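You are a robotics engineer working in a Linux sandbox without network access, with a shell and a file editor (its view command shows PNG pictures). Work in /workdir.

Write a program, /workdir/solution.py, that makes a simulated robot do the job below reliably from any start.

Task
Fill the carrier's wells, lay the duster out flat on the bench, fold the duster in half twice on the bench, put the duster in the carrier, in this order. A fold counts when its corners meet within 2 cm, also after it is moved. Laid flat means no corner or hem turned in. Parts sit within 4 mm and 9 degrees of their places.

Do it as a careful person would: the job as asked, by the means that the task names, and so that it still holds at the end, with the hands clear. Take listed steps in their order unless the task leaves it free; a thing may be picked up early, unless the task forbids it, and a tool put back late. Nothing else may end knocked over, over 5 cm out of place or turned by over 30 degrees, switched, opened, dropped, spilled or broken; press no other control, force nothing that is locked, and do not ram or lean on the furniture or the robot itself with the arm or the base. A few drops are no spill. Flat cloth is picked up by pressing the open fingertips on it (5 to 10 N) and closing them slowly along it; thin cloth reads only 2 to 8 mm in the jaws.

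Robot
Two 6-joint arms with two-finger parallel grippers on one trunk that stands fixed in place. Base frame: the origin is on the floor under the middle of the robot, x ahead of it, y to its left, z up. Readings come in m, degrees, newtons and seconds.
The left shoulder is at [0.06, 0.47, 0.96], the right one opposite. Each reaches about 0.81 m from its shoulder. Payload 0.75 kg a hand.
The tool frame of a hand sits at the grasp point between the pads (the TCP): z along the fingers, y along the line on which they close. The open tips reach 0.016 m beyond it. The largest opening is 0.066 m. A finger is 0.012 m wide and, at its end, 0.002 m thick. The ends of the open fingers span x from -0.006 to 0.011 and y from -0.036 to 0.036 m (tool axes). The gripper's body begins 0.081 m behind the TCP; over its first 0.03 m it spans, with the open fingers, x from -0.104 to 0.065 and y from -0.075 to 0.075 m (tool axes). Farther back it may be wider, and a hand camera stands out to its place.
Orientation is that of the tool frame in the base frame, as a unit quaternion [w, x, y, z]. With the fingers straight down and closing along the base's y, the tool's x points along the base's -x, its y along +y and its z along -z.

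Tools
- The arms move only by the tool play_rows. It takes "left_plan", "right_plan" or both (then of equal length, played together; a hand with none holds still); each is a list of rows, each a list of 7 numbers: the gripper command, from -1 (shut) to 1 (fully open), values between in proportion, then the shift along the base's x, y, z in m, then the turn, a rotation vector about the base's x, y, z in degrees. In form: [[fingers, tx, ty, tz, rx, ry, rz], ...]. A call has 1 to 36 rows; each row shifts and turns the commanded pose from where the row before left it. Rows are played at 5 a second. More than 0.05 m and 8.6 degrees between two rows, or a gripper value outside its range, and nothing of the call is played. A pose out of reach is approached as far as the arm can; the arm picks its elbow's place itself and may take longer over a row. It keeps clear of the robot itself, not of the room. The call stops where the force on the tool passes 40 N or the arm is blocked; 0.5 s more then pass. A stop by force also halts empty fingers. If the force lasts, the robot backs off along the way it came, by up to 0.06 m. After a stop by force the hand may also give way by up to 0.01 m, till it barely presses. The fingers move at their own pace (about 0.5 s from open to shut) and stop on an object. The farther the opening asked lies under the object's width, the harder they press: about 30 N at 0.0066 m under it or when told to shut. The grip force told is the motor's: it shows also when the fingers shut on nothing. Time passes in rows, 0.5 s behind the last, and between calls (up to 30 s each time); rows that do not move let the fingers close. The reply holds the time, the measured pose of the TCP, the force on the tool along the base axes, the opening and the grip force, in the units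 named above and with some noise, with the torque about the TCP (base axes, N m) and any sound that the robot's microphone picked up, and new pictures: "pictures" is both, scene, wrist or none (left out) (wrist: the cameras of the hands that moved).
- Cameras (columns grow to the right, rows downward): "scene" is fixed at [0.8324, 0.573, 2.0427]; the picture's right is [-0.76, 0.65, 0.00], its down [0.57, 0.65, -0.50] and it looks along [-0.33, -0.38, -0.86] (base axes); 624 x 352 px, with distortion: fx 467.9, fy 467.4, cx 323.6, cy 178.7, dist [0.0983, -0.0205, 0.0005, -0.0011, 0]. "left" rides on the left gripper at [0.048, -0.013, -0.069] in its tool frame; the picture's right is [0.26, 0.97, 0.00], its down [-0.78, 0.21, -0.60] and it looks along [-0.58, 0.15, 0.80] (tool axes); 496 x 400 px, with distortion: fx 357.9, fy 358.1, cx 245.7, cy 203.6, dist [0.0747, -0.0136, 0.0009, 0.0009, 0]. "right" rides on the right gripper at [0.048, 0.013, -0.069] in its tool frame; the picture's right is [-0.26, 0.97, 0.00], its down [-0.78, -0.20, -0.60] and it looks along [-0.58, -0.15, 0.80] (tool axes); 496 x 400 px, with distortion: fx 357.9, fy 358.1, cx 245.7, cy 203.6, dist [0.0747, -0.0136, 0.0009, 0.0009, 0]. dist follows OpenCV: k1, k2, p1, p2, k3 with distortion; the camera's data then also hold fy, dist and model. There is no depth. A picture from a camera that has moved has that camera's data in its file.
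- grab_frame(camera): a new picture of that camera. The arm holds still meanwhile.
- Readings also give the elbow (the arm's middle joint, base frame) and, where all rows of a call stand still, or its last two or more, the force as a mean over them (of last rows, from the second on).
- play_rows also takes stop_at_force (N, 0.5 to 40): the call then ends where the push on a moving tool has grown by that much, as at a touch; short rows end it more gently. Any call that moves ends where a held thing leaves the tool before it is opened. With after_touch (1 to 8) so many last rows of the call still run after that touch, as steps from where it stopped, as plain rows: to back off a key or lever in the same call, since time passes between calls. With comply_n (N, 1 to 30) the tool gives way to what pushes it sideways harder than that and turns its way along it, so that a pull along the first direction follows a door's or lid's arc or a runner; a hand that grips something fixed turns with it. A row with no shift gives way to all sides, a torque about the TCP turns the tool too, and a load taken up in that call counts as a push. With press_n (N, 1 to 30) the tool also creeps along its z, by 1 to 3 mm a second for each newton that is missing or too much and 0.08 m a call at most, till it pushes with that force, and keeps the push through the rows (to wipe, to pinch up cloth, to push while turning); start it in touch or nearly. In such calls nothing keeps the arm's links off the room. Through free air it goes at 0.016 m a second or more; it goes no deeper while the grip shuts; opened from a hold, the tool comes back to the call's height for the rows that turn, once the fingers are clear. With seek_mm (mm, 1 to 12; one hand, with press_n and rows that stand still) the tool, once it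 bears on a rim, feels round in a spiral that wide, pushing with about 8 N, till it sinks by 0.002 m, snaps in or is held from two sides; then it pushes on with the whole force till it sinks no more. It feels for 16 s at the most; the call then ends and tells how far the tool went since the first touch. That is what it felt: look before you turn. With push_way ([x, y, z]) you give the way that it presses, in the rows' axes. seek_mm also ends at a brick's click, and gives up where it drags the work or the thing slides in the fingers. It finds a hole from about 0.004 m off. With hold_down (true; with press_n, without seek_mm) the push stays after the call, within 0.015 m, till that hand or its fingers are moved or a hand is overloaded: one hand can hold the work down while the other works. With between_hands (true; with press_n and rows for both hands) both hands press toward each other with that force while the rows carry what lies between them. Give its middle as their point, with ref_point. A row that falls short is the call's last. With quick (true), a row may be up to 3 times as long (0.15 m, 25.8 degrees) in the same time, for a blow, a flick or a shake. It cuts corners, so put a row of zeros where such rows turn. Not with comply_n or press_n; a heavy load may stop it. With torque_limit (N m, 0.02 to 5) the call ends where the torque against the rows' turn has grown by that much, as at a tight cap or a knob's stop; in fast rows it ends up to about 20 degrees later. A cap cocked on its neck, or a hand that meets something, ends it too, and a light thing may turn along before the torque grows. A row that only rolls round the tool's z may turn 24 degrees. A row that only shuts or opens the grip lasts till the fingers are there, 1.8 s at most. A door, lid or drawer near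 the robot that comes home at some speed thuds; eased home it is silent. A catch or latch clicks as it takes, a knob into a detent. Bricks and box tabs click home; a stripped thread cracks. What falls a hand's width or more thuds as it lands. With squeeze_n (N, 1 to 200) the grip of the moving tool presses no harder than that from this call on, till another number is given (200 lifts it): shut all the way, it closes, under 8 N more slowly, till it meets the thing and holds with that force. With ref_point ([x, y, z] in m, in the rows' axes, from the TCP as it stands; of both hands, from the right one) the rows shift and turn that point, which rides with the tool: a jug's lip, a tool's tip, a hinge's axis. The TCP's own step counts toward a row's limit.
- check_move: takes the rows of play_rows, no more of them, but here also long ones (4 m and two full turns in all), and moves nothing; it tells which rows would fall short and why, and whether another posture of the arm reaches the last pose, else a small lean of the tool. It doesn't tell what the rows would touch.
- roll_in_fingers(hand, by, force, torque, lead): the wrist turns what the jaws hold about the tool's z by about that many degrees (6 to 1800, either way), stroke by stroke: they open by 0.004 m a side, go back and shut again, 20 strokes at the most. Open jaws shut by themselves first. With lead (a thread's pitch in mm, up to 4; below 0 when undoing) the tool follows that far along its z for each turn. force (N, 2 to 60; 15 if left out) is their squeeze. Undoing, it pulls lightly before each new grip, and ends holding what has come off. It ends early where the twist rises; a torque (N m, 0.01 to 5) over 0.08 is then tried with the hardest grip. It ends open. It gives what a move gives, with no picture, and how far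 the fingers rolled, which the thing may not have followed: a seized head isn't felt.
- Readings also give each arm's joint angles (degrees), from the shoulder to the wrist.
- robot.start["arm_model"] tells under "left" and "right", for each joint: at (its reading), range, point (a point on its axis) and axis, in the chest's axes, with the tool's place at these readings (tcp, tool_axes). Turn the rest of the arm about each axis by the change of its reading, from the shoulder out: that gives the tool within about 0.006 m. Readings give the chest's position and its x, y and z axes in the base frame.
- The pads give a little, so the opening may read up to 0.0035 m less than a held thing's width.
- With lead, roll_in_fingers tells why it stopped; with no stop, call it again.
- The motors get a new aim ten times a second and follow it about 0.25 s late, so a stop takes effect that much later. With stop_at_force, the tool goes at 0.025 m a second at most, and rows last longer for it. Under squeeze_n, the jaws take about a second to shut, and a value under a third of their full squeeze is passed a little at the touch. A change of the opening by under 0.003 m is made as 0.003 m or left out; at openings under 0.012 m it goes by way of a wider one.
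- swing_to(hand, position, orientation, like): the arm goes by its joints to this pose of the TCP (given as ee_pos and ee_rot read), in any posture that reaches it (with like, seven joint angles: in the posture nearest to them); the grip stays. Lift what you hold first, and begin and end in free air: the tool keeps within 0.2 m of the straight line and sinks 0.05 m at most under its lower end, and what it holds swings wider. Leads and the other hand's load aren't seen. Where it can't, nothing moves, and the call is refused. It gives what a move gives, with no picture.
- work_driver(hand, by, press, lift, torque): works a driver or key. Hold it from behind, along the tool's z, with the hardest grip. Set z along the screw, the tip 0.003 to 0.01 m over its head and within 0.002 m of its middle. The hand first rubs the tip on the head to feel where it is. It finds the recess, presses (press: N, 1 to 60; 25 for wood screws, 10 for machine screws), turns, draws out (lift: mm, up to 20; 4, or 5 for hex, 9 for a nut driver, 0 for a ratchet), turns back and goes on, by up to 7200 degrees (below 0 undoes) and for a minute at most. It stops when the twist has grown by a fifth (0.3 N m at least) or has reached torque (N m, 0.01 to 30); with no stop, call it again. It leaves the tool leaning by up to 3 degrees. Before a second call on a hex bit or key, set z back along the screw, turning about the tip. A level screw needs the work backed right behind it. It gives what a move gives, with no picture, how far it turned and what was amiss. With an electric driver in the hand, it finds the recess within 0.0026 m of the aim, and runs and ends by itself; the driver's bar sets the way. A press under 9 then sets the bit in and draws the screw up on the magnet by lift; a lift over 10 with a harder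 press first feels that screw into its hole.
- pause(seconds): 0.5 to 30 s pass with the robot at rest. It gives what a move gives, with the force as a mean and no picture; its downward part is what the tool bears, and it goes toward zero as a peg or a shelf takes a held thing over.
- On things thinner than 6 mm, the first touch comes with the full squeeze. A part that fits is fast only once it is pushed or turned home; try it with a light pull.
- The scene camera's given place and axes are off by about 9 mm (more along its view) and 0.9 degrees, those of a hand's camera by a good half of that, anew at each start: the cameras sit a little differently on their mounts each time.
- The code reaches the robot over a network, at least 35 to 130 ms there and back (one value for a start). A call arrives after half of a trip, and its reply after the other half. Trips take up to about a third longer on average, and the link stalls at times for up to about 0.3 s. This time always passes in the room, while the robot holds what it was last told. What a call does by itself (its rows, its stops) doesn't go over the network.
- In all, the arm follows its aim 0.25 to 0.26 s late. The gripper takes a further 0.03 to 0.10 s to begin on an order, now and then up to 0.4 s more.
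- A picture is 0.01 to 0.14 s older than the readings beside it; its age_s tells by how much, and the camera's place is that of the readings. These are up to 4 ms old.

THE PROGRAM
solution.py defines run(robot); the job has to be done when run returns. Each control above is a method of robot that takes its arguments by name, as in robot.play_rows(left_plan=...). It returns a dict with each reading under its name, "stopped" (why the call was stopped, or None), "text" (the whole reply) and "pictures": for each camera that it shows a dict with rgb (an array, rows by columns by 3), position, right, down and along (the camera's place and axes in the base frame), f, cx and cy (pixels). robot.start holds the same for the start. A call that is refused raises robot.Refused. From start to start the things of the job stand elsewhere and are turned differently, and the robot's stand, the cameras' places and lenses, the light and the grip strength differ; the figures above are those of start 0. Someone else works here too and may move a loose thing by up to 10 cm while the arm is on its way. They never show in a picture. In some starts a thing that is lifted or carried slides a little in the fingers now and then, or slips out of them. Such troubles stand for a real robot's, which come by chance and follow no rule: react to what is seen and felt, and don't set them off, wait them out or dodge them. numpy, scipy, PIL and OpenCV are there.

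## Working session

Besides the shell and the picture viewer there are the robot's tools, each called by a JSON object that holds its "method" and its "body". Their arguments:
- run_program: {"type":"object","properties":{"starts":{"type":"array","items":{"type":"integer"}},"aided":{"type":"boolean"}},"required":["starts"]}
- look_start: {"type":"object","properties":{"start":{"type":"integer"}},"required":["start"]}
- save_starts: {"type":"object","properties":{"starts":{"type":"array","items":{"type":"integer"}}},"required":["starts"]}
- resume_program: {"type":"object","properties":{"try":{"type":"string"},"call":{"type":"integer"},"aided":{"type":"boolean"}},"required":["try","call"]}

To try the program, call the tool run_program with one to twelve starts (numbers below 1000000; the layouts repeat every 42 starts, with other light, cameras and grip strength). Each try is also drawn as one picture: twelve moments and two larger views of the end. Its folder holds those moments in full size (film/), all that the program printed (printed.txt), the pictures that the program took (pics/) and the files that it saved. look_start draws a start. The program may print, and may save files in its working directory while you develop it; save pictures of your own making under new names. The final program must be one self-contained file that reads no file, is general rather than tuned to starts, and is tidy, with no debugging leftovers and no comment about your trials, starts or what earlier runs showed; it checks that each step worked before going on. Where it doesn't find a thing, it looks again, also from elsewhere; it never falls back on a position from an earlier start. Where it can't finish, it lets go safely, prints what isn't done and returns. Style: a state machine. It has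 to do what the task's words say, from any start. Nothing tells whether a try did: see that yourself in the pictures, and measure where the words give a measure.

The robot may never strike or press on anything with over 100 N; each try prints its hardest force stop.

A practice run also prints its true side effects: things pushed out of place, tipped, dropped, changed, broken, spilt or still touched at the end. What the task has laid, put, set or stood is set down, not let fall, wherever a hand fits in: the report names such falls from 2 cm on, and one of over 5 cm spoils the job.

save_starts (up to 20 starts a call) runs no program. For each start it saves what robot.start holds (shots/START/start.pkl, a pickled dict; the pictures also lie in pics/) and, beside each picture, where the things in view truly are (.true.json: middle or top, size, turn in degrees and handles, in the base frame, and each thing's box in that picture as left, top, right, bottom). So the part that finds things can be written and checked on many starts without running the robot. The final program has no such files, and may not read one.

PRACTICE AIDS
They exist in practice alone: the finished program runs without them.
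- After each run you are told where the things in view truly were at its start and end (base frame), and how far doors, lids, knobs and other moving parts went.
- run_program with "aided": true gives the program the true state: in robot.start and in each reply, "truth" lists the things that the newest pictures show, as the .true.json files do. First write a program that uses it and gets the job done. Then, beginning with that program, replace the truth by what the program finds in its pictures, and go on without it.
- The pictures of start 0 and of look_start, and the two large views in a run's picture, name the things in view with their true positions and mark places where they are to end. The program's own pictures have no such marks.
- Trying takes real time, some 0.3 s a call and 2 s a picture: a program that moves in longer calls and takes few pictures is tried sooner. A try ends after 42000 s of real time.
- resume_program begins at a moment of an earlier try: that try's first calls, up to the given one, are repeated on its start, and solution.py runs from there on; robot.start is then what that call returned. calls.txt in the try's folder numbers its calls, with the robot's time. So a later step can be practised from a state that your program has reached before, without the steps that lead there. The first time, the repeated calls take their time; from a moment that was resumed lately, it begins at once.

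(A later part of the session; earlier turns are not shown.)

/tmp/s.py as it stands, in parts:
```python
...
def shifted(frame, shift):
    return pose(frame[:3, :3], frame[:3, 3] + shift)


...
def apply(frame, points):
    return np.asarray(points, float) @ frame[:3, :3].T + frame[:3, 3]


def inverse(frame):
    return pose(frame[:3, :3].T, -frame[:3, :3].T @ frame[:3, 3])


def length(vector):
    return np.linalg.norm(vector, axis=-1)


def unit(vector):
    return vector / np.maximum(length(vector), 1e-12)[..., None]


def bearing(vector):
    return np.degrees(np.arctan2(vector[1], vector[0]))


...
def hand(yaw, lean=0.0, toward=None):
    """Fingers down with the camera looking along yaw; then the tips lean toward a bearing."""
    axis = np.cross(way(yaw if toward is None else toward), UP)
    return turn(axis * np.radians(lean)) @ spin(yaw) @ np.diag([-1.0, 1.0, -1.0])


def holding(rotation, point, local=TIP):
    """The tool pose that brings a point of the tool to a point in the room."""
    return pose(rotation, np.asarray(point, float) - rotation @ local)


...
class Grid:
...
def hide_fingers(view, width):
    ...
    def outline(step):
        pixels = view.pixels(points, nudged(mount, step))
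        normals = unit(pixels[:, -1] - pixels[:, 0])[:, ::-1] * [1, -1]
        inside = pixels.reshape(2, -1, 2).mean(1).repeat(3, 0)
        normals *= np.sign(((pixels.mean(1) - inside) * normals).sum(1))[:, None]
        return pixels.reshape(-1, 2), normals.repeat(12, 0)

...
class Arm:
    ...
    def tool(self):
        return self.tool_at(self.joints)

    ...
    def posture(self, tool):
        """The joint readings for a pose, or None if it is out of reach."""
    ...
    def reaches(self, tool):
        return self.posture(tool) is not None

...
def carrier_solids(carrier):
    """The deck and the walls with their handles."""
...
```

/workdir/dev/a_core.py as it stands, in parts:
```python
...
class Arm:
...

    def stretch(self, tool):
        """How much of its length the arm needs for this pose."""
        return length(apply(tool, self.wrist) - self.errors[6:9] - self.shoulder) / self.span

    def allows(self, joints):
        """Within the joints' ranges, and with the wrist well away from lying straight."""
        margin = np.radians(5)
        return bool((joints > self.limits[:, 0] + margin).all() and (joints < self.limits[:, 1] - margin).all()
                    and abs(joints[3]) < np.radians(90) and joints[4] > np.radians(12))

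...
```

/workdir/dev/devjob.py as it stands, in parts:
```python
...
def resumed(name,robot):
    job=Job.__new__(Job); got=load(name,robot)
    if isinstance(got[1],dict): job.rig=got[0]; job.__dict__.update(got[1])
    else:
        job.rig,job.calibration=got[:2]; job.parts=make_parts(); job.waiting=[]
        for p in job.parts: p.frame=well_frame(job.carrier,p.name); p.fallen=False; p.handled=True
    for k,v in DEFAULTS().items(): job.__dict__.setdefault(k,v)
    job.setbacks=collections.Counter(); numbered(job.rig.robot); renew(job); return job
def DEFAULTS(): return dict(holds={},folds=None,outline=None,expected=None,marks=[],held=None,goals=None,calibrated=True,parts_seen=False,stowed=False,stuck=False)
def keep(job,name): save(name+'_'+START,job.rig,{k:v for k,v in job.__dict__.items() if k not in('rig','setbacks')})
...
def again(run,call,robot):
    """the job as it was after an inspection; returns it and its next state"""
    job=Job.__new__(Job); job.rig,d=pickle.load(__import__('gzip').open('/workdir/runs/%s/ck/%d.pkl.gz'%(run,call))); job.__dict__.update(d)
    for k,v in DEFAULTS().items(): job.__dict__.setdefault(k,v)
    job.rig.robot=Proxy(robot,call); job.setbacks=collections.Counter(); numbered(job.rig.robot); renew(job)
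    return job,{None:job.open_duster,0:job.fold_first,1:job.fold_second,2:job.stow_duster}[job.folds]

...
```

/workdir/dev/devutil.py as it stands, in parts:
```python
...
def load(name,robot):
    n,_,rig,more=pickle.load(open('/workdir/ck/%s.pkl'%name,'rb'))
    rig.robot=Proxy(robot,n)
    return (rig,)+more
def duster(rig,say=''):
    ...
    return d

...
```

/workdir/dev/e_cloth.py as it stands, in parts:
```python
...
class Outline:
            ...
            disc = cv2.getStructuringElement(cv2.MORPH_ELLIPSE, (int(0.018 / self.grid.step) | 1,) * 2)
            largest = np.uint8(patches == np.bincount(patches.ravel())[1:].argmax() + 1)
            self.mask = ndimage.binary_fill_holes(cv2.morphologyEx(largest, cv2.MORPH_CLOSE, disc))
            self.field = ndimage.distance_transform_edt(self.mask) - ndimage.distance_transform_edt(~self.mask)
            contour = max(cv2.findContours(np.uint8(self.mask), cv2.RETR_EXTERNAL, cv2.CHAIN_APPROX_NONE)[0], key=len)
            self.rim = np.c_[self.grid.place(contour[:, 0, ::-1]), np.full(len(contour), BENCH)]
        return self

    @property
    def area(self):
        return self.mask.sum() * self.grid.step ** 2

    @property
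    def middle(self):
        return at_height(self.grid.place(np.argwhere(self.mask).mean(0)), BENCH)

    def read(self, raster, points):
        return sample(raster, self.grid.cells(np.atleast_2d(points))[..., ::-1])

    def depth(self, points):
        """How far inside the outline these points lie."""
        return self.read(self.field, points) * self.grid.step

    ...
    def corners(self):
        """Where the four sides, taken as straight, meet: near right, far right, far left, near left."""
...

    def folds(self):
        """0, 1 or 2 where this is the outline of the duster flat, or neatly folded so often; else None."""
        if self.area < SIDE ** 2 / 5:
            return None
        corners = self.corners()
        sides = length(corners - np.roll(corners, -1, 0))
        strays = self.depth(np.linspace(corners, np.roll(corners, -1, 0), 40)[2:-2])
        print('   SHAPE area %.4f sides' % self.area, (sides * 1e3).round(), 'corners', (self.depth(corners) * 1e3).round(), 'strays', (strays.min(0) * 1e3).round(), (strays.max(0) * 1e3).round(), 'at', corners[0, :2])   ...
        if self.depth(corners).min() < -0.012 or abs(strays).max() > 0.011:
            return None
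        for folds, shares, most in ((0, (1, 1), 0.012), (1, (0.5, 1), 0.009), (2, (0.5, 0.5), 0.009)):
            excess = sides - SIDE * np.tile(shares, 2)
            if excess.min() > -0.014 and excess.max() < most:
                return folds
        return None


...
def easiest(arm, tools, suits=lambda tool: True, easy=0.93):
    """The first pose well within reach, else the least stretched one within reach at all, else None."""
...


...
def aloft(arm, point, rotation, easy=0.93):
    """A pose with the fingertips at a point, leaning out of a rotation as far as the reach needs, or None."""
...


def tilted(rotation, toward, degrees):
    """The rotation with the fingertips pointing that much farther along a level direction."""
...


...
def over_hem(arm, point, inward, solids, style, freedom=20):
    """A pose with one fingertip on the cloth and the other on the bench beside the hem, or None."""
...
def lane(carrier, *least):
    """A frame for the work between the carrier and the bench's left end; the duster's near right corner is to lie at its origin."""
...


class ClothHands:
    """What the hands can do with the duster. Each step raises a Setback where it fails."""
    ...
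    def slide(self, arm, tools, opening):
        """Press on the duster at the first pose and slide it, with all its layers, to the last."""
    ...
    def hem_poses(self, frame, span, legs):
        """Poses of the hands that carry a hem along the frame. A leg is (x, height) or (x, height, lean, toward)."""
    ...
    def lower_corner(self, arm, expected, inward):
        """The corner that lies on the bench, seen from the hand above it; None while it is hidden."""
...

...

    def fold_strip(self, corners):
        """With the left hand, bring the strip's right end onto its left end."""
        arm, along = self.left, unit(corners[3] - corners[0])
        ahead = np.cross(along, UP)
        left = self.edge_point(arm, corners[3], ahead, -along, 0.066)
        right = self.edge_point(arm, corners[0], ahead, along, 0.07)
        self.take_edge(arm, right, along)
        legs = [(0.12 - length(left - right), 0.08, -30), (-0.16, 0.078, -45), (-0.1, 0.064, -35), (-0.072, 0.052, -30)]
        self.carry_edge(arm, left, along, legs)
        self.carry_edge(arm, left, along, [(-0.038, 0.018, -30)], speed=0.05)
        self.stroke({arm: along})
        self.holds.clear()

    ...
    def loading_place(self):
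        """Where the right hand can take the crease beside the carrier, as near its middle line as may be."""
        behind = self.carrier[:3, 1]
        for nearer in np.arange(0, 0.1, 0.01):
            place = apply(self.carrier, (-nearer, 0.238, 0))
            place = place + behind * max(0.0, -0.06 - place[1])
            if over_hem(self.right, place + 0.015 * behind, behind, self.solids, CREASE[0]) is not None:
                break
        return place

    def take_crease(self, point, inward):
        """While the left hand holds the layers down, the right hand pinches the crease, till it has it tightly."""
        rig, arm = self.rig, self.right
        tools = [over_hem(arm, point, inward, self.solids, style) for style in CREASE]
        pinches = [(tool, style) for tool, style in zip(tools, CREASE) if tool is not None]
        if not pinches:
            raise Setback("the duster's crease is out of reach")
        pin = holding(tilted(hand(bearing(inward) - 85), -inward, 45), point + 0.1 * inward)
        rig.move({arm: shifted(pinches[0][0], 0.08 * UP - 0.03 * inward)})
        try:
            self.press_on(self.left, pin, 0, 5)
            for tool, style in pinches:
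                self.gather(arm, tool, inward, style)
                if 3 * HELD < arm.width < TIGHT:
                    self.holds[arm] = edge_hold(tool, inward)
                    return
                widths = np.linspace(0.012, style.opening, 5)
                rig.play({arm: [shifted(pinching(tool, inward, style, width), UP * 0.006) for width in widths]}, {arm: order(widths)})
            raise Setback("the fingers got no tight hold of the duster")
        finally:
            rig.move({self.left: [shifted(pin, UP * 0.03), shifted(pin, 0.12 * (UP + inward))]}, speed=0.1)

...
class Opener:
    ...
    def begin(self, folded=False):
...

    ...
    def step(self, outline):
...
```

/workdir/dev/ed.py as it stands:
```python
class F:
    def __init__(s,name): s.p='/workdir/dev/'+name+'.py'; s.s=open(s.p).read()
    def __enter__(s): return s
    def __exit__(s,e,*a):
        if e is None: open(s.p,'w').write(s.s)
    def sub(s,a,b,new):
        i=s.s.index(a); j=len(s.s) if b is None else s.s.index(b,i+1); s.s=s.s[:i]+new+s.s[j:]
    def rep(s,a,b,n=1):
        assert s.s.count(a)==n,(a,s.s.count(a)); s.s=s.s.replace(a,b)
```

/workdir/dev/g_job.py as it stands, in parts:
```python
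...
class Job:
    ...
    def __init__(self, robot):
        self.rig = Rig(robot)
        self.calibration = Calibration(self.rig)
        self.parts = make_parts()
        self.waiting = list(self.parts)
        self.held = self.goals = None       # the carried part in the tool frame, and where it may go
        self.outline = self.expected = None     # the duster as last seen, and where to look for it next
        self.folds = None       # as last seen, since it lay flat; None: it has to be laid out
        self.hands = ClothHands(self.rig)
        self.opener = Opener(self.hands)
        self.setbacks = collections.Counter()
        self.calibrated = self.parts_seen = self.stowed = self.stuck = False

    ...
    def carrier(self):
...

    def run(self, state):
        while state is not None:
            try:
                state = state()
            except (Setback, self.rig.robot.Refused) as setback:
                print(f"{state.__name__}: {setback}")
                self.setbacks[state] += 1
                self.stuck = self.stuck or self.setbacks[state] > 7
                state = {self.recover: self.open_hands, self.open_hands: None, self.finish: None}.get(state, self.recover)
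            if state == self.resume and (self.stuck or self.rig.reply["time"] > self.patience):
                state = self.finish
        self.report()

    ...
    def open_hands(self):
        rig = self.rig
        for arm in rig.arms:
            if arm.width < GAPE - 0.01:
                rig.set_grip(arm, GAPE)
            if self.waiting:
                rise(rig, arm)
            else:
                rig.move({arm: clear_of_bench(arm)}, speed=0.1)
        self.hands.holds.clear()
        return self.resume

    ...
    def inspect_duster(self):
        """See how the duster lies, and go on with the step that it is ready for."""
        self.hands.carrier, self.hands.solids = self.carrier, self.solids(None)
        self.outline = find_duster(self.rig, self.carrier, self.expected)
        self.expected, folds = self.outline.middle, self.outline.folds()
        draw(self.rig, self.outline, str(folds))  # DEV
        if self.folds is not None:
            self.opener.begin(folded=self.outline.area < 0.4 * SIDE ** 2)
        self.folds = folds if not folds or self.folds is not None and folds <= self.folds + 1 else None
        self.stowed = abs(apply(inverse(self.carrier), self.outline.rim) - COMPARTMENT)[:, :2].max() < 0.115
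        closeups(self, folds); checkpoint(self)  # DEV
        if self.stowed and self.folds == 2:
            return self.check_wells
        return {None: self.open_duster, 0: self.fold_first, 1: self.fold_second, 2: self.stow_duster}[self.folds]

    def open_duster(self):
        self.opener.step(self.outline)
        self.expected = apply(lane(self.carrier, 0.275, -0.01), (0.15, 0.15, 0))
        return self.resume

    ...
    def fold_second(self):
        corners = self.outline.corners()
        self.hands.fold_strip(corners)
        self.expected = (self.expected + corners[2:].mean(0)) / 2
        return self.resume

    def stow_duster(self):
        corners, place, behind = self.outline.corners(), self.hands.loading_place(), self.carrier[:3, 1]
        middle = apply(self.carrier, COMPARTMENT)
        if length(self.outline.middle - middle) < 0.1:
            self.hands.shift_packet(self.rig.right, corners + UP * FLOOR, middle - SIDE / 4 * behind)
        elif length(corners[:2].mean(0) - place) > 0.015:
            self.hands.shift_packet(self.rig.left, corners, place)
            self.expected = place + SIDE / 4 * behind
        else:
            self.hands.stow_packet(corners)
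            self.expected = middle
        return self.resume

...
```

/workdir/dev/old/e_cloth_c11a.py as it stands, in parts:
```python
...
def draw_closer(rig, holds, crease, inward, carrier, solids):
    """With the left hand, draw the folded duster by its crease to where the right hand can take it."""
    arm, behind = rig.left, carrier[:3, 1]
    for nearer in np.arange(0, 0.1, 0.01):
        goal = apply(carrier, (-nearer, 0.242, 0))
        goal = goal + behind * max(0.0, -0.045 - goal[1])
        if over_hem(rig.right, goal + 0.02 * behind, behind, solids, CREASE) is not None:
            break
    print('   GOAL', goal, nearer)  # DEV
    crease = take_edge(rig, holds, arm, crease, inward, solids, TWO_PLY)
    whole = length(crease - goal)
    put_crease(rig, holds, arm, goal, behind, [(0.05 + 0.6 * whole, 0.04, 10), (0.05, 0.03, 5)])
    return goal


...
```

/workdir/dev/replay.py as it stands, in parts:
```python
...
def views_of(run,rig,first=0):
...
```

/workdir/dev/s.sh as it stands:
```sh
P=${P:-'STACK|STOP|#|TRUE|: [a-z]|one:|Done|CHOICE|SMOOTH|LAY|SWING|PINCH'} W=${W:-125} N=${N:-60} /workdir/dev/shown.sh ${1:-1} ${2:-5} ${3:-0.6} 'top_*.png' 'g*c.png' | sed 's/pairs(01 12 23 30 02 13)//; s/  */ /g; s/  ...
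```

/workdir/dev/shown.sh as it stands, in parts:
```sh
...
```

```bash
cd /workdir/dev; cat > t45.py <<'E'
from replay import *
import types
lay=pickle.load(open('/workdir/ck/layouts.pkl','rb'))
_,_,rig,more=pickle.load(open('/workdir/ck/filled_34.pkl','rb')); cal=more[0]['calibration'] if isinstance(more[0],dict) else more[0]
h=ClothHands(rig); L,R=rig.arms; builtins.draw=lambda *a:None
V={v.n:v for v in views_of('147_start34',rig,300)}
for n in (315,316,694,695,1019,1020,1243,1244,1609,1610):
    v=V[n]; hide_fingers(v,0.002); rig.look=lambda a:v; r=v.side=='right'; h.lower_corner(R if r else L,np.array([0.3,0.03+SIDE*(not r),BENCH]),way(45 if r else -45))
for k in (0,8,21,32,20,23,12,15,13,3,10,34):
    c=lay[k]; h.carrier,h.solids=c,carrier_solids(c); p=h.loading_place(); Y=c[:3,1]; out=[]
    for d in (-0.015,0,0.015):
        T=[over_hem(R,p+d*Y,Y,h.solids,s) for s in CREASE]; out.append(sum(t is not None for t in T))
    pin=holding(tilted(hand(bearing(Y)-85),-Y,45),p+0.1*Y); F=lane(c,0.3,0.03); h.holds={a:Hold(None) for a in rig.arms}; h.holds[R]=Hold(None,90); h.holds[L]=Hold(None,-90)
    G=h.hem_poses(F,0.279,[(x,z,45,145) for x,z in ((0.11,0.095),(0.08,0.075),(0.05,0.06),(0.02,0.055))]); E=over_hem(L,apply(F,(0.1,0,0)),F[:3,1],h.solids,TWO_PLY)
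    print(k,p[:2],out,L.reaches(pin),L.reaches(shifted(pin,0.12*(UP+Y))),F[:2,3],[sum(t is None for t in g) for g in G.values()],int(np.degrees(np.arccos(-E[2,2]))))
E
python3 t45.py
```

```text
   CORNER right [array([30., 13.])]
   CORNER left []
   CORNER right [array([-11.,  51.])]
   CORNER left [array([45., 34.])]
   CORNER right [array([20.,  5.])]
   CORNER left [array([ 22., -11.])]
   CORNER right [array([-5., 49.])]
   CORNER left []
   CORNER right [array([-10.,  52.])]
   CORNER left []
0 [0.3939 0.0433] [0, 8, 8] False True [0.3    0.0521] [0, 0] 3
8 [0.3961 0.0538] [0, 4, 8] True True [0.3    0.0488] [0, 0] 25
21 [0.3891 0.0578] [0, 4, 8] True True [0.3    0.0524] [0, 0] 25
32 [0.4111 0.0436] [0, 4, 8] True True [0.3    0.0413] [0, 0] 45
20 [0.3819 0.0241] [0, 8, 8] False True [0.3    0.0366] [0, 0] 3
23 [0.4001 0.0228] [0, 8, 8] True True [0.3005 0.0289] [0, 0] 3
12 [0.3661 0.0166] [0, 8, 8] True True [0.3009 0.0262] [0, 0] 3
15 [ 0.3621 -0.0167] [0, 8, 8] True True [0.3038 0.0247] [0, 0] 3
13 [ 0.3869 -0.06  ] [8, 8, 8] True True [ 0.3    -0.0157] [0, 0] 15
3 [ 0.3648 -0.0601] [8, 8, 8] True True [0.3098 0.0181] [0, 0] 5
10 [ 0.3669 -0.0601] [8, 8, 8] True True [0.3116 0.0234] [0, 0] 5
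34 [ 0.419 -0.06 ] [8, 8, 8] True True [ 0.3012 -0.0117] [0, 0] 10
```

```bash
cd /workdir/dev; cat > /tmp/e.py <<'E'
from ed import F
with F('e_cloth') as f:
    f.rep('''        pin = holding(tilted(hand(bearing(inward) - 85), -inward, 45), point + 0.1 * inward)
''','')
    f.rep('''        if not pinches:
''','''        pin = easiest(self.left, [holding(tilted(hand(bearing(inward) - yaw), -inward, 45), point + 0.1 * inward) for yaw in range(88, 125, 4)])
        if not pinches or pin is None:
''')
    f.rep("(-nearer, 0.238, 0)","(-nearer, 0.242, 0)"); f.rep("place + 0.015 * behind","place + 0.011 * behind")
    f.rep('''    def fold_strip(self, corners):''','''    def shift_strip(self, corners, distance):
        """Slide the once folded duster away from the carrier."""
        along = unit(corners[3] - corners[0])
        points = corners.mean(0) + np.outer((0.04, 0.04 + distance), along)
        self.slide(self.left, [aloft(self.left, point, hand(bearing(-along))) for point in points], OPENING)

    def fold_strip(self, corners):''')
with F('g_job') as f:
    f.rep("place) > 0.015","place) > 0.011")
    f.sub("            try:\n                state = state()","                state = {self.recover","""            try:
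                done, state = state, state()
                self.setbacks[done] = 0
            except (Setback, self.rig.robot.Refused) as setback:
                print(f"{state.__name__}: {setback}")
                self.setbacks[state] += 1
                self.stuck = self.stuck or self.setbacks[state] > 7
""")
    f.rep("self.setbacks = collections.Counter()\n","self.setbacks = collections.Counter()       # of each state, in a row\n")
    f.sub("        return {None: self.open_duster","\n    def open_duster","""        step = {None: self.open_duster, 0: self.fold_first, 1: self.fold_second, 2: self.stow_duster}[self.folds]
        if step != self.open_duster and self.setbacks[step] > 3:
            self.setbacks[step], self.folds = 0, None
            self.opener.begin(folded=True)
            return self.open_duster
        return step
""")
    f.sub("        self.hands.fold_strip(corners)","        return self.resume","""        room = apply(inverse(self.carrier), corners[:2].mean(0))[1] - 0.23      # for a finger beside the carrier's handle
        if room < 0:
            self.hands.shift_strip(corners, 0.012 - room)
        else:
            self.hands.fold_strip(corners)
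            self.expected = (self.expected + corners[2:].mean(0)) / 2
""")
E
PYTHONPATH=. python3 /tmp/e.py; sed -i 's/^for n in (315.*/for n in ():/; s/^V=.*/V={}/; s/pin=holding(tilted(hand(bearing(Y)-85),-Y,45),p+0.1\*Y)/pin=easiest(L,[holding(tilted(hand(bearing(Y)-a),-Y,45),p+0.1*Y) for a in range(88,125,4)]); out.append(np.degrees(L.posture(pin)).round()[3:])/; s/(-0.015,0,0.015)/(-0.011,0,0.011)/' t45.py; python3 t45.py; cat > ../solution.py <<'E'
import sys; sys.path.insert(0,'/workdir/dev')
from devjob import *
@guarded
def run(robot):
    job=resumed('filled_34',robot); job.patience=job.rig.reply['time']+480; job.run(job.resume)
E
```

```text
Traceback (most recent call last):
  File "/workdir/dev/t45.py", line 13, in <module>
    pin=easiest(L,[holding(tilted(hand(bearing(Y)-a),-Y,45),p+0.1*Y) for a in range(88,125,4)]); out.append(np.degrees(L.posture(pin)).round()[3:]); F=lane(c,0.3,0.03); h.holds={a:Hold(None) for a in rig.arms}; h.holds[R]=Hold(None,90); h.holds[L]=Hold(None,-90)
                                                                                                                       ~~~~~~~~~^^^^^
  File "/workdir/dev/a_core.py", line 476, in posture
    if not 0.33 < self.stretch(tool) < 0.975:
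                  ~~~~~~~~~~~~^^^^^^
  File "/workdir/dev/a_core.py", line 466, in stretch
    return length(apply(tool, self.wrist) - self.errors[6:9] - self.shoulder) / self.span
                  ~~~~~^^^^^^^^^^^^^^^^^^
  File "/workdir/dev/a_core.py", line 59, in apply
    return np.asarray(points, float) @ frame[:3, :3].T + frame[:3, 3]
                                       ~~~~~^^^^^^^^
TypeError: 'NoneType' object is not subscriptable
```

```bash
cd /workdir/dev; cat > t46.py <<'E'
from replay import *
_,_,rig,more=pickle.load(open('/workdir/ck/filled_34.pkl','rb')); L,R=rig.arms; print(np.degrees(L.limits).round().T); ok=L.allows; L.allows=lambda j:True
for p in ((0.39,0.15),(0.37,0.04),(0.42,0.04)):
  for b in (84,90,96):
    print(p,b,*[np.degrees(L.posture(holding(tilted(hand(b-a),-way(b),45),(*p,BENCH)))).round().astype(int)[3:] for a in (70,80,90,100)])
E
python3 t46.py
```

```text
[[-175. -104.    2. -175. -105. -175.]
 [ 175.   70.  178.  175.  126.  175.]]
(0.39, 0.15) 84 [ 77  43 -25] [ 77  43 -35] [ 77  43 -45] [ 77  43 -55]
(0.39, 0.15) 90 [ 85  39 -28] [ 85  39 -38] [ 85  39 -47] [ 85  39 -57]
(0.39, 0.15) 96 [ 94  36 -31] [ 94  36 -41] [ 94  36 -51] [ 93  36 -60]
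(0.37, 0.04) 84 [ 80  36 -13] [ 80  36 -23] [ 79  36 -33] [ 79  36 -43]
(0.37, 0.04) 90 [ 88  32 -16] [ 88  32 -25] [ 88  32 -35] [ 87  32 -45]
(0.37, 0.04) 96 [ 97  28 -19] [ 97  28 -29] [ 97  28 -39] [ 97  27 -49]
(0.42, 0.04) 84 [70 40 -4] [ 70  40 -14] [ 70  40 -24] [ 70  40 -34]
(0.42, 0.04) 90 [76 35 -5] [ 76  35 -15] [ 76  35 -25] [ 76  35 -35]
(0.42, 0.04) 96 [83 30 -7] [ 83  30 -17] [ 83  30 -27] [ 83  30 -37]
```

```bash
cd /workdir/dev; cat > /tmp/e.py <<'E'
from ed import F
with F('e_cloth') as f:
    f.sub("        pin = easiest(","        if not pinches","""        pin = easiest(self.left, [holding(hand(yaw, 45, yaw - 90), point + 0.102 * inward) for yaw in bearing(inward) - np.arange(85, 55, -5)],
                      lambda tool: self.left.reaches(shifted(tool, (-0.02, 0, 0.08))))
""")
E
PYTHONPATH=. python3 /tmp/e.py; sed -i 's/pin=easiest.*range(88,125,4)\]);/pin=easiest(L,[holding(hand(y,45,y-90),p+0.102*Y) for y in bearing(Y)-np.arange(85,55,-5)],lambda t:L.reaches(shifted(t,(-0.02,0,0.08)))); out.append(int(bearing(-pin[:3,0])-bearing(Y)));/' t45.py; python3 t45.py
```

```text
Traceback (most recent call last):
  File "/workdir/dev/t45.py", line 13, in <module>
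    pin=easiest(L,[holding(hand(y,45,y-90),p+0.102*Y) for y in bearing(Y)-np.arange(85,55,-5)],lambda t:L.reaches(shifted(t,(-0.02,0,0.08)))); out.append(int(bearing(-pin[:3,0])-bearing(Y))); out.append(np.degrees(L.posture(pin)).round()[3:]); F=lane(c,0.3,0.03); h.holds={a:Hold(None) for a in rig.arms}; h.holds[R]=Hold(None,90); h.holds[L]=Hold(None,-90)
                                                                                                                                                                       ~~~^^^^^^
TypeError: 'NoneType' object is not subscriptable
```

{"method": "resume_program", "body": {"try": "065_start34", "call": 204, "aided": true}}

```text
start 34: the program ran to its end; ended at 784 s after 296 calls; force stops 0; side effects: none; picture: runs/152_start34/film.png
truly, at the start (base frame, m): screen spray middle [0.625, -0.432, 0.796], turned -89.0 degrees; contact cleaner middle [0.622, -0.302, 0.791], turned -89.0 degrees; dusting brush middle [0.619, -0.177, 0.784], turned -89.0 degrees; heat paste middle [0.627, -0.497, 0.767], turned -89.0 degrees; solder dispenser middle [0.623, -0.367, 0.775], turned -89.0 degrees; fuse pack middle [0.62, -0.237, 0.77], turned -89.0 degrees; duster middle [0.515, 0.101, 0.761], its own corners [[0.489, 0.107, 0.741], [0.437, 0.036, 0.761], [0.641, 0.078, 0.741], [0.549, 0.207, 0.742]], 24% lying open; carrier top [0.427, -0.288, 0.744], turned -88.0 degrees; house-call carrier middle [0.428, -0.353, 0.757], turned -88.0 degrees; long steel tray middle [0.623, -0.337, 0.746], turned -89.0 degrees
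truly, at the end (base frame, m): screen spray middle [0.504, -0.431, 0.796], turned -138.0 degrees; contact cleaner middle [0.505, -0.493, 0.791], turned -107.0 degrees; dusting brush middle [0.435, -0.433, 0.784], turned -87.0 degrees; heat paste middle [0.437, -0.495, 0.767], turned 173.0 degrees; solder dispenser middle [0.364, -0.435, 0.775], turned -86.0 degrees; fuse pack middle [0.366, -0.498, 0.77], turned -89.0 degrees; duster middle [0.392, 0.064, 0.742], its own corners [[0.294, 0.22, 0.743], [0.349, -0.103, 0.744], [0.347, -0.11, 0.741], [0.293, 0.22, 0.741]], 50% lying open; bench top [0.614, -0.268, 0.74], turned -88.0 degrees; carrier top [0.427, -0.288, 0.744], turned -88.0 degrees; blue plug middle [0.324, 0.51, 0.746], turned -88.0 degrees; white plug middle [0.32, 0.564, 0.746], turned -88.0 degrees; blue lead middle [0.455, 0.512, 0.743]; house-call carrier middle [0.429, -0.353, 0.757], turned -88.0 degrees; folded blue t-shirt middle [0.514, -0.755, 0.769], turned -87.0 degrees; folded blue t-shirt middle [0.52, -0.762, 0.749], turned -90.0 degrees; long steel tray middle [0.623, -0.337, 0.746], turned -89.0 degrees
```

```bash
cd /workdir; sed -i "s/SMOOTH|/CORNER|GATHER|STATE|/; s#s/ str .\*w / w /#s/ tip .* lean/ lean/; s/ str .*w / w /; s/\\\\. / /g; s/\\\\.]/]/g#" dev/s.sh; cat dev/s.sh; dev/s.sh 1 6 0.55
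```

```text
P=${P:-'STACK|STOP|#|TRUE|: [a-z]|one:|Done|CHOICE|CORNER|GATHER|STATE|LAY|SWING|PINCH'} W=${W:-125} N=${N:-60} /workdir/dev/shown.sh ${1:-1} ${2:-5} ${3:-0.6} 'top_*.png' 'g*c.png' | sed 's/pairs(01 12 23 30 02 13)//; s/  */ /g; s/ tip .* lean/ lean/; s/ str .*w / w /; s/\. / /g; s/\.]/]/g'
== runs/152_start34
209 TRUE open 0.24 top 0.809 [ 90 209 158 117 155 205] z [ 1 21 1 2]
209 STATE folds None t=304
209 CHOICE 4.7 (101, 96, array([0.6262, 0.0797]))
219 TRUE open 0.31 top 0.801 [ 93 178 295 134 213 225] z [ 1 21 1 2]
219 STATE folds None t=325
219 CHOICE 3.2 (64, 93, None)
227 PINCH r t=342 lean 3 w 8.6 
235 PINCH l t=354 lean 31 w 2.0 
246 LAY span 0.279 release at 0.290 0.015
259 TRUE open 0.98 top 0.752 [332 334 327 326 467 465] z [1 1 2 2]
259 STATE folds 0 t=394
267 PINCH r t=409 lean 4 w 2.3 
275 PINCH l t=422 lean 3 w 2.0 
285 CORNER right []
286 CORNER left []
288 CORNER right []
289 CORNER left [array([-24., -45])]
291 CORNER right [array([ 15., -34])]
303 TRUE open 0.51 top 0.757 [325 15 335 6 338 323] z [6 6 7 1]
303 STATE folds 1 t=461
312 PINCH l t=477 lean 37 w 3.1 
315 fold_second: the fingers did not get both layers
325 TRUE open 0.5 top 0.76 [325 13 336 5 338 323] z [5 5 5 1]
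325 STATE folds 1 t=494
329 fold_second: a place on the duster is out of reach
337 TRUE open 0.5 top 0.76 [325 13 336 5 338 323] z [5 5 5 1]
337 STATE folds None t=509
337 CHOICE 1.2 (90, 90, None)
345 PINCH r t=525 lean 5 w 1.2 
353 PINCH l t=538 lean 3 w 2.3 
361 LAY span 0.279 release at 0.290 0.015
370 TRUE open 0.42 top 0.765 [320 19 304 31 329 296] z [1 1 1 1]
370 STATE folds None t=568
370 CHOICE 2.5 (97, 99, None)
378 PINCH r t=583 lean 37 w 7.8 
386 PINCH l t=595 lean 4 w 2.7 
389 SWING span 0.279 reach 0.310
405 TRUE open 0.96 top 0.757 [327 327 324 288 446 449] z [ 1 -4 1 13]
405 STATE folds None t=626
405 CHOICE 4.2 (104, 118, None)
413 PINCH r t=641 lean 41 w 3.1 
421 PINCH l t=653 lean 7 w 1.6 
429 LAY span 0.279 release at 0.300 0.025
440 TRUE open 0.99 top 0.754 [332 329 316 322 461 458] z [ 1 1 1 12]
440 STATE folds 0 t=686
448 PINCH r t=702 lean 3 w 2.0 
456 PINCH l t=714 lean 3 w 2.0 
466 CORNER right []
467 CORNER left [array([-14., -39])]
469 CORNER right [array([ 19., -20])]
481 TRUE open 0.51 top 0.758 [330 12 335 3 337 329] z [3 4 4 1]
481 STATE folds 1 t=751
490 PINCH l t=767 lean 47 w 7.4 
493 fold_second: the fingers did not get both layers
500 Not done: the duster is not folded twice; the duster is not in the carrier.
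```

View /workdir/dev/v.png

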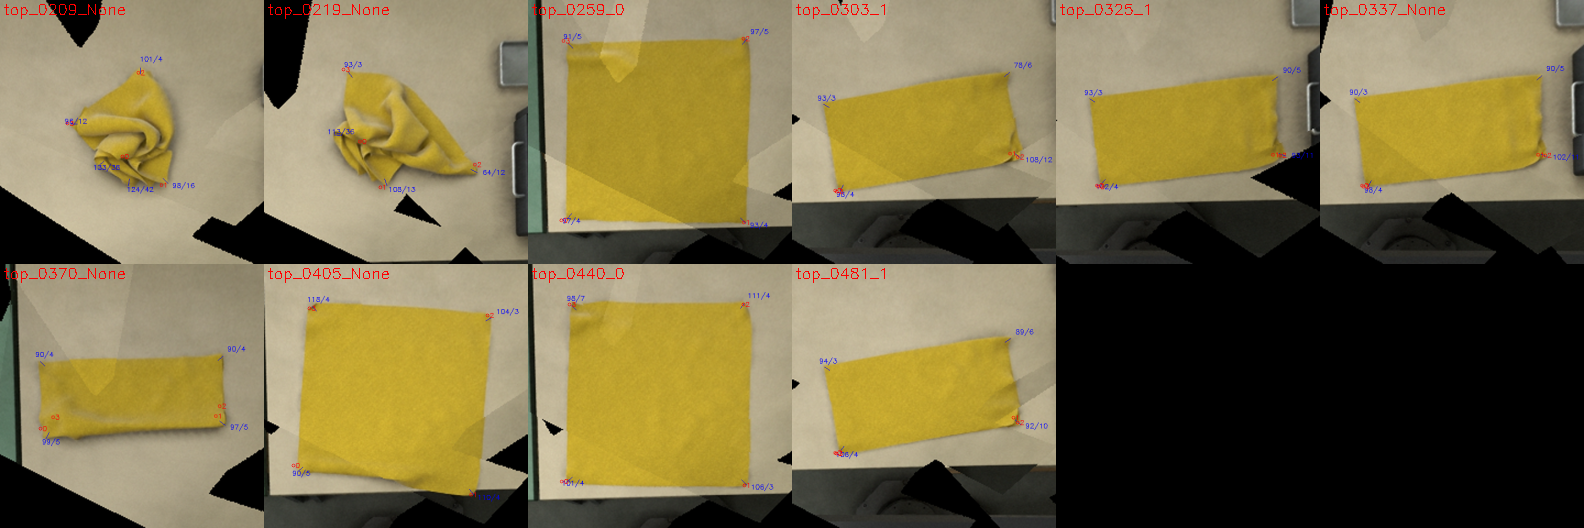

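```bash
cd /workdir/dev; grep SHAPE ../runs/152_start34/log.txt | sed 's/  */ /g; s/\. / /g' | cut -c1-130 | sed -n '3,6p;8,10p'; cat > /tmp/e.py <<'E'
from ed import F
with F('a_core') as f:
    f.rep("abs(joints[3]) < np.radians(90)","abs(joints[3]) < self.twist")
    f.rep("    def stretch(self, tool):",'''    @property
    def twist(self):
        """How far the forearm may roll; less on the arm that works among the upright parts."""
        return np.radians(90 if self.side == "right" else 115)

    def stretch(self, tool):''')
with F('e_cloth') as f:
    f.sub("        pin = easiest(","        if not pinches","""        pin = holding(hand(bearing(inward) - 80, 45, bearing(inward) - 170), point + 0.102 * inward)
""")
    f.rep("if not pinches or pin is None:","if not pinches or not self.left.reaches(pin):")
    f.sub("    def shift_strip(","    def fold_strip(",'''    def strip_at_hand(self, corners):
        """Whether the left hand can stand upright on the right end of the once folded duster."""
        along = unit(corners[3] - corners[0])
        tools = (over_hem(self.left, corners[0] + 0.07 * np.cross(along, UP) + off * along, along, self.solids, TWO_PLY, 0)
                 for off in (-0.005, 0.005))
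        return all(tool is not None and abs(tool[2, 0]) < 0.2 for tool in tools) and corners[:, 0].min() > 0.25

    def shift_strip(self, corners):
        """Slide the once folded duster to where it is folded again."""
        frame, along = lane(self.carrier, 0.29, 0.03), unit(corners[3] - corners[0])
        middles = np.linspace(corners.mean(0), apply(frame, (SIDE / 4, SIDE / 2 + 0.025, 0)), 3)
        bearings = np.linspace(bearing(along), bearing(frame[:3, 1]), 3)
        self.slide(self.left, [aloft(self.left, middle + 0.02 * way(to), hand(to - 90)) for middle, to in zip(middles, bearings)], OPENING)

''')
    f.rep("def folds(self):","def folds(self, allowance=0.0):")
    f.rep("self.depth(corners).min() < -0.012 or abs(strays).max() > 0.011","self.depth(corners).min() < -0.012 - allowance or abs(strays).max() > 0.011 + allowance")
    f.rep("excess.min() > -0.014 and excess.max() < most:","excess.min() > -0.014 - allowance / 2 and excess.max() < most + allowance / 2:")
with F('g_job') as f:
    f.sub("        room = apply(","        else:","""        if not self.hands.strip_at_hand(corners):
            self.hands.shift_strip(corners)
""")
    f.rep("        self.expected, folds = self.outline.middle, self.outline.folds()\n","""        allowance = 0.004 if self.folds in (0, 1) else min(0.0008 * self.layings, 0.007) * (self.folds is None)
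        self.expected, folds = self.outline.middle, self.outline.folds(allowance)
""")
    f.rep("        self.hands = ClothHands","        self.layings = 0        # moves to lay it out; each leaves its corners a little rounder\n        self.hands = ClothHands")
    f.rep("        self.opener.step(self.outline)\n","        self.layings += 1\n        self.opener.step(self.outline)\n")
with F('devjob') as f: f.rep("return dict(holds={},","return dict(layings=0,holds={},")
E
PYTHONPATH=. python3 /tmp/e.py; cat > t45.py <<'E'
from replay import *
lay=pickle.load(open('/workdir/ck/layouts.pkl','rb'))
_,_,rig,more=pickle.load(open('/workdir/ck/filled_34.pkl','rb'))
h=ClothHands(rig); L,R=rig.arms
for k in (0,8,21,32,20,23,12,15,13,3,10,34):
    c=lay[k]; h.carrier,h.solids=c,carrier_solids(c); p=h.loading_place(); Y=c[:3,1]; out=[]
    for d in (-0.011,0,0.011):
        T=[over_hem(R,p+d*Y,Y,h.solids,s) for s in CREASE]; out.append(sum(t is not None for t in T))
    b=bearing(Y)+6; pin=holding(hand(b-80,45,b-170),p+0.102*Y); F=lane(c,0.29,0.03); q=apply(F,[(0,0.025,0),(SIDE/2,0.025,0),(SIDE/2,SIDE+0.025,0),(0,SIDE+0.025,0)])
    print(k,p[:2],out,[int(L.reaches(shifted(pin,s))) for s in (0*UP,0.08*UP,0.12*(UP+Y))],F[:2,3],[int(h.strip_at_hand(q+d*way(a))) for d,a in ((0,0),(0.012,0),(0.012,90),(0.012,180),(0.012,270))])
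E
python3 t45.py
```

```text
259 SHAPE area 0.1097 sides [337 337 322 327.] corners [ -3 -11 -3 -4.] strays [-6 -3 -3 -3.] [4 4 3 3.] at [0.2693 0.0119]
303 SHAPE area 0.0571 sides [172 334 165 344.] corners [-9 -7 -2 -4.] strays [-6 -6 -2 -3.] [8 3 2 3.] at [ 0.3323 -0.1007]
325 SHAPE area 0.0565 sides [171 342 165 330.] corners [-11 -6 -1 -6.] strays [-5 -4 -3 -5.] [11 2 2 3.] at [ 0.3266 -0.1278]
337 SHAPE area 0.0563 sides [174 343 163 327.] corners [-14 -5 -0 -5.] strays [-5 -5 -2 -7.] [7 3 2 2.] at [ 0.3248 -0.1255]
405 SHAPE area 0.1076 sides [344 336 299 337.] corners [-14 -8 -13 -0.] strays [-6 -3 -3 -7.] [ 3 3 3 12.] at [ 0.2442 -0.0079]
440 SHAPE area 0.1113 sides [336 331 333 335.] corners [ -8 -11 -6 -7.] strays [-5 -4 -3 -4.] [3 5 3 3.] at [ 0.276 -0.0109]
481 SHAPE area 0.0563 sides [166 336 166 338.] corners [-6 -5 -3 -5.] strays [-5 -3 -2 -2.] [6 3 2 3.] at [ 0.3393 -0.0843]
0 [0.3936 0.0473] [8, 8, 8] [0, 1, 1] [0.29   0.0521] [1, 1, 1, 1, 1]
8 [0.3963 0.0578] [0, 8, 8] [1, 1, 1] [0.29   0.0493] [1, 1, 1, 1, 1]
21 [0.3893 0.0618] [0, 8, 8] [1, 1, 1] [0.29   0.0529] [1, 1, 1, 1, 1]
32 [0.4113 0.0476] [0, 8, 8] [1, 1, 1] [0.2907 0.042 ] [1, 1, 1, 1, 1]
20 [0.3815 0.028 ] [8, 8, 8] [0, 1, 1] [0.29   0.0366] [1, 1, 1, 1, 1]
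23 [0.4003 0.0268] [8, 8, 8] [1, 1, 1] [0.2906 0.0294] [1, 1, 1, 1, 1]
12 [0.3663 0.0206] [8, 8, 8] [1, 1, 1] [0.2909 0.0269] [1, 1, 1, 1, 1]
15 [ 0.3624 -0.0127] [8, 8, 8] [1, 1, 1] [0.2938 0.0256] [1, 1, 1, 1, 1]
13 [ 0.3869 -0.06  ] [8, 8, 8] [0, 1, 1] [ 0.29   -0.0157] [1, 1, 1, 1, 1]
3 [ 0.3648 -0.0601] [8, 8, 8] [1, 1, 1] [0.2998 0.019 ] [1, 1, 1, 1, 1]
10 [ 0.3669 -0.0601] [8, 8, 8] [1, 1, 1] [0.3017 0.0245] [1, 1, 1, 1, 1]
34 [ 0.419 -0.06 ] [8, 8, 8] [1, 1, 1] [ 0.3012 -0.0117] [1, 1, 1, 1, 1]
```

```bash
cd /workdir/dev; cat > /tmp/e.py <<'E'
from ed import F
with F('e_cloth') as f:
    f.sub("        pin = holding(","        if not pinches","""        pin = easiest(self.left, [holding(hand(yaw, 45, yaw - 90), point + 0.102 * inward) for yaw in bearing(inward) - np.arange(82, 50, -5)])
""")
    f.rep("if not pinches or not self.left.reaches(pin):","if not pinches or pin is None:")
    f.rep("        self.slide(self.left, [aloft(self.left, middle + 0.02 * way(to)","        lead = np.clip(2 * (middles[-1] - middles[0]) @ along, -0.05, 0.05)\n        self.slide(self.left, [aloft(self.left, middle + lead * way(to)")
    f.rep("    def take_crease(self",'''    def crease_at_hand(self, corners):
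        middle, inward = corners[:2].mean(0), np.cross(UP, unit(corners[1] - corners[0]))
        return length(middle - self.loading_place()) < 0.02 and inward @ self.carrier[:3, 1] > 0.98 and all(
            over_hem(self.right, middle + off * inward, inward, self.solids, CREASE[0]) is not None for off in (-0.003, 0.003))

    def take_crease(self''')
with F('g_job') as f:
    f.rep("length(corners[:2].mean(0) - place) > 0.011","not self.hands.crease_at_hand(corners)")
E
PYTHONPATH=. python3 /tmp/e.py; sed -i 's/pin=holding(hand(b-80,45,b-170),p+0.102\*Y)/pin=easiest(L,[holding(hand(y,45,y-90),p+0.102*Y) for y in b-np.arange(82,50,-5)]); out.append(int(bearing(-pin[:3,0])-b))/' t45.py; python3 t45.py | cut -c1-50;  cat > ../solution.py <<'E'
import sys; sys.path.insert(0,'/workdir/dev')
from devjob import *
@guarded
def run(robot):
    job,st=again('152_start34',303,robot); job.patience=job.rig.reply['time']+230; job.run(st)
E
```

```text
Traceback (most recent call last):
  File "/workdir/dev/t45.py", line 9, in <module>
    b=bearing(Y)+6; pin=easiest(L,[holding(hand(y,45,y-90),p+0.102*Y) for y in b-np.arange(82,50,-5)]); out.append(int(bearing(-pin[:3,0])-b)); F=lane(c,0.29,0.03); q=apply(F,[(0,0.025,0),(SIDE/2,0.025,0),(SIDE/2,SIDE+0.025,0),(0,SIDE+0.025,0)])
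                                                                                                                                ~~~^^^^^^
TypeError: 'NoneType' object is not subscriptable
```

{"method": "resume_program", "body": {"try": "152_start34", "call": 303, "aided": true}}

```text
start 34: the program ran to its end; ended at 697 s after 129 calls; force stops 0; side effects: none; picture: runs/153_start34/film.png
truly, at the start (base frame, m): screen spray middle [0.625, -0.432, 0.796], turned -89.0 degrees; contact cleaner middle [0.622, -0.302, 0.791], turned -89.0 degrees; dusting brush middle [0.619, -0.177, 0.784], turned -89.0 degrees; heat paste middle [0.627, -0.497, 0.767], turned -89.0 degrees; solder dispenser middle [0.623, -0.367, 0.775], turned -89.0 degrees; fuse pack middle [0.62, -0.237, 0.77], turned -89.0 degrees; duster middle [0.515, 0.101, 0.761], its own corners [[0.489, 0.107, 0.741], [0.437, 0.036, 0.761], [0.641, 0.078, 0.741], [0.549, 0.207, 0.742]], 24% lying open; carrier top [0.427, -0.288, 0.744], turned -88.0 degrees; house-call carrier middle [0.428, -0.353, 0.757], turned -88.0 degrees; long steel tray middle [0.623, -0.337, 0.746], turned -89.0 degrees
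truly, at the end (base frame, m): screen spray middle [0.504, -0.431, 0.796], turned -138.0 degrees; contact cleaner middle [0.505, -0.493, 0.791], turned -107.0 degrees; dusting brush middle [0.435, -0.433, 0.784], turned -87.0 degrees; heat paste middle [0.437, -0.495, 0.767], turned 173.0 degrees; solder dispenser middle [0.364, -0.435, 0.775], turned -86.0 degrees; fuse pack middle [0.366, -0.498, 0.77], turned -89.0 degrees; duster middle [0.553, 0.175, 0.754], its own corners [[0.685, 0.313, 0.753], [0.434, 0.21, 0.741], [0.457, 0.157, 0.742], [0.461, 0.126, 0.741]], 29% lying open; bench top [0.614, -0.268, 0.74], turned -88.0 degrees; carrier top [0.427, -0.288, 0.744], turned -88.0 degrees; blue plug middle [0.324, 0.51, 0.746], turned -88.0 degrees; white plug middle [0.32, 0.564, 0.746], turned -88.0 degrees; house-call carrier middle [0.429, -0.353, 0.757], turned -88.0 degrees; blue lead middle [0.455, 0.512, 0.743]; blue plug middle [0.586, 0.517, 0.746], turned -88.0 degrees; folded blue t-shirt middle [0.514, -0.755, 0.769], turned -87.0 degrees; white plug middle [0.588, 0.572, 0.746], turned -88.0 degrees
```

```bash
cd /workdir; dev/s.sh 1 6 0.55
```

```text
== runs/153_start34
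315 TRUE open 0.51 top 0.757 [325 14 335 6 337 323] z [6 6 7 1]
315 STATE folds 1 t=480
324 PINCH l t=496 lean 2 w 8.6 
334 TRUE open 0.27 top 0.764 [ 9 9 20 5 17 12] z [ 5 12 20 1]
335 STACK seen max 20 xy 8 [299 335 1] rel [2 2 4] [ 1 -4 11] [-4 -3 19]
337 STATE folds None t=515
337 CHOICE inf None
342 PINCH l t=528 lean 0 w 0.0 
343 PINCH failed l t=529 lean 0 w 0.0 
352 PINCH l t=543 lean 1 w 2.0 
362 TRUE open 0.45 top 0.765 [105 237 228 163 330 68] z [1 1 4 3]
362 STATE folds None t=563
362 CHOICE 2.1 (97, 102, None)
370 PINCH r t=578 lean 42 w 0.0 
371 PINCH failed r t=579 lean 40 w 0.0 
377 open_duster: the duster's corner is no longer where it was seen
386 TRUE open 0.45 top 0.761 [107 238 228 167 326 67] z [1 1 5 4]
386 STATE folds None t=600
386 CHOICE 4.6 (101, 101, None)
389 open_duster: a place on the duster is out of reach
398 TRUE open 0.45 top 0.761 [107 238 228 167 326 67] z [1 1 5 4]
398 STATE folds None t=623
398 CHOICE 5.8 (101, 98, None)
401 open_duster: a place on the duster is out of reach
410 TRUE open 0.45 top 0.761 [107 238 228 167 326 67] z [1 1 5 4]
410 STATE folds None t=645
410 CHOICE inf None
415 PINCH l t=660 lean 1 w 0.0 
416 PINCH failed l t=661 lean 0 w 0.0 
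425 PINCH l t=680 lean 1 w 2.7 
432 Not done: the duster is not laid flat and folded twice; the duster is not in the carrier.
```

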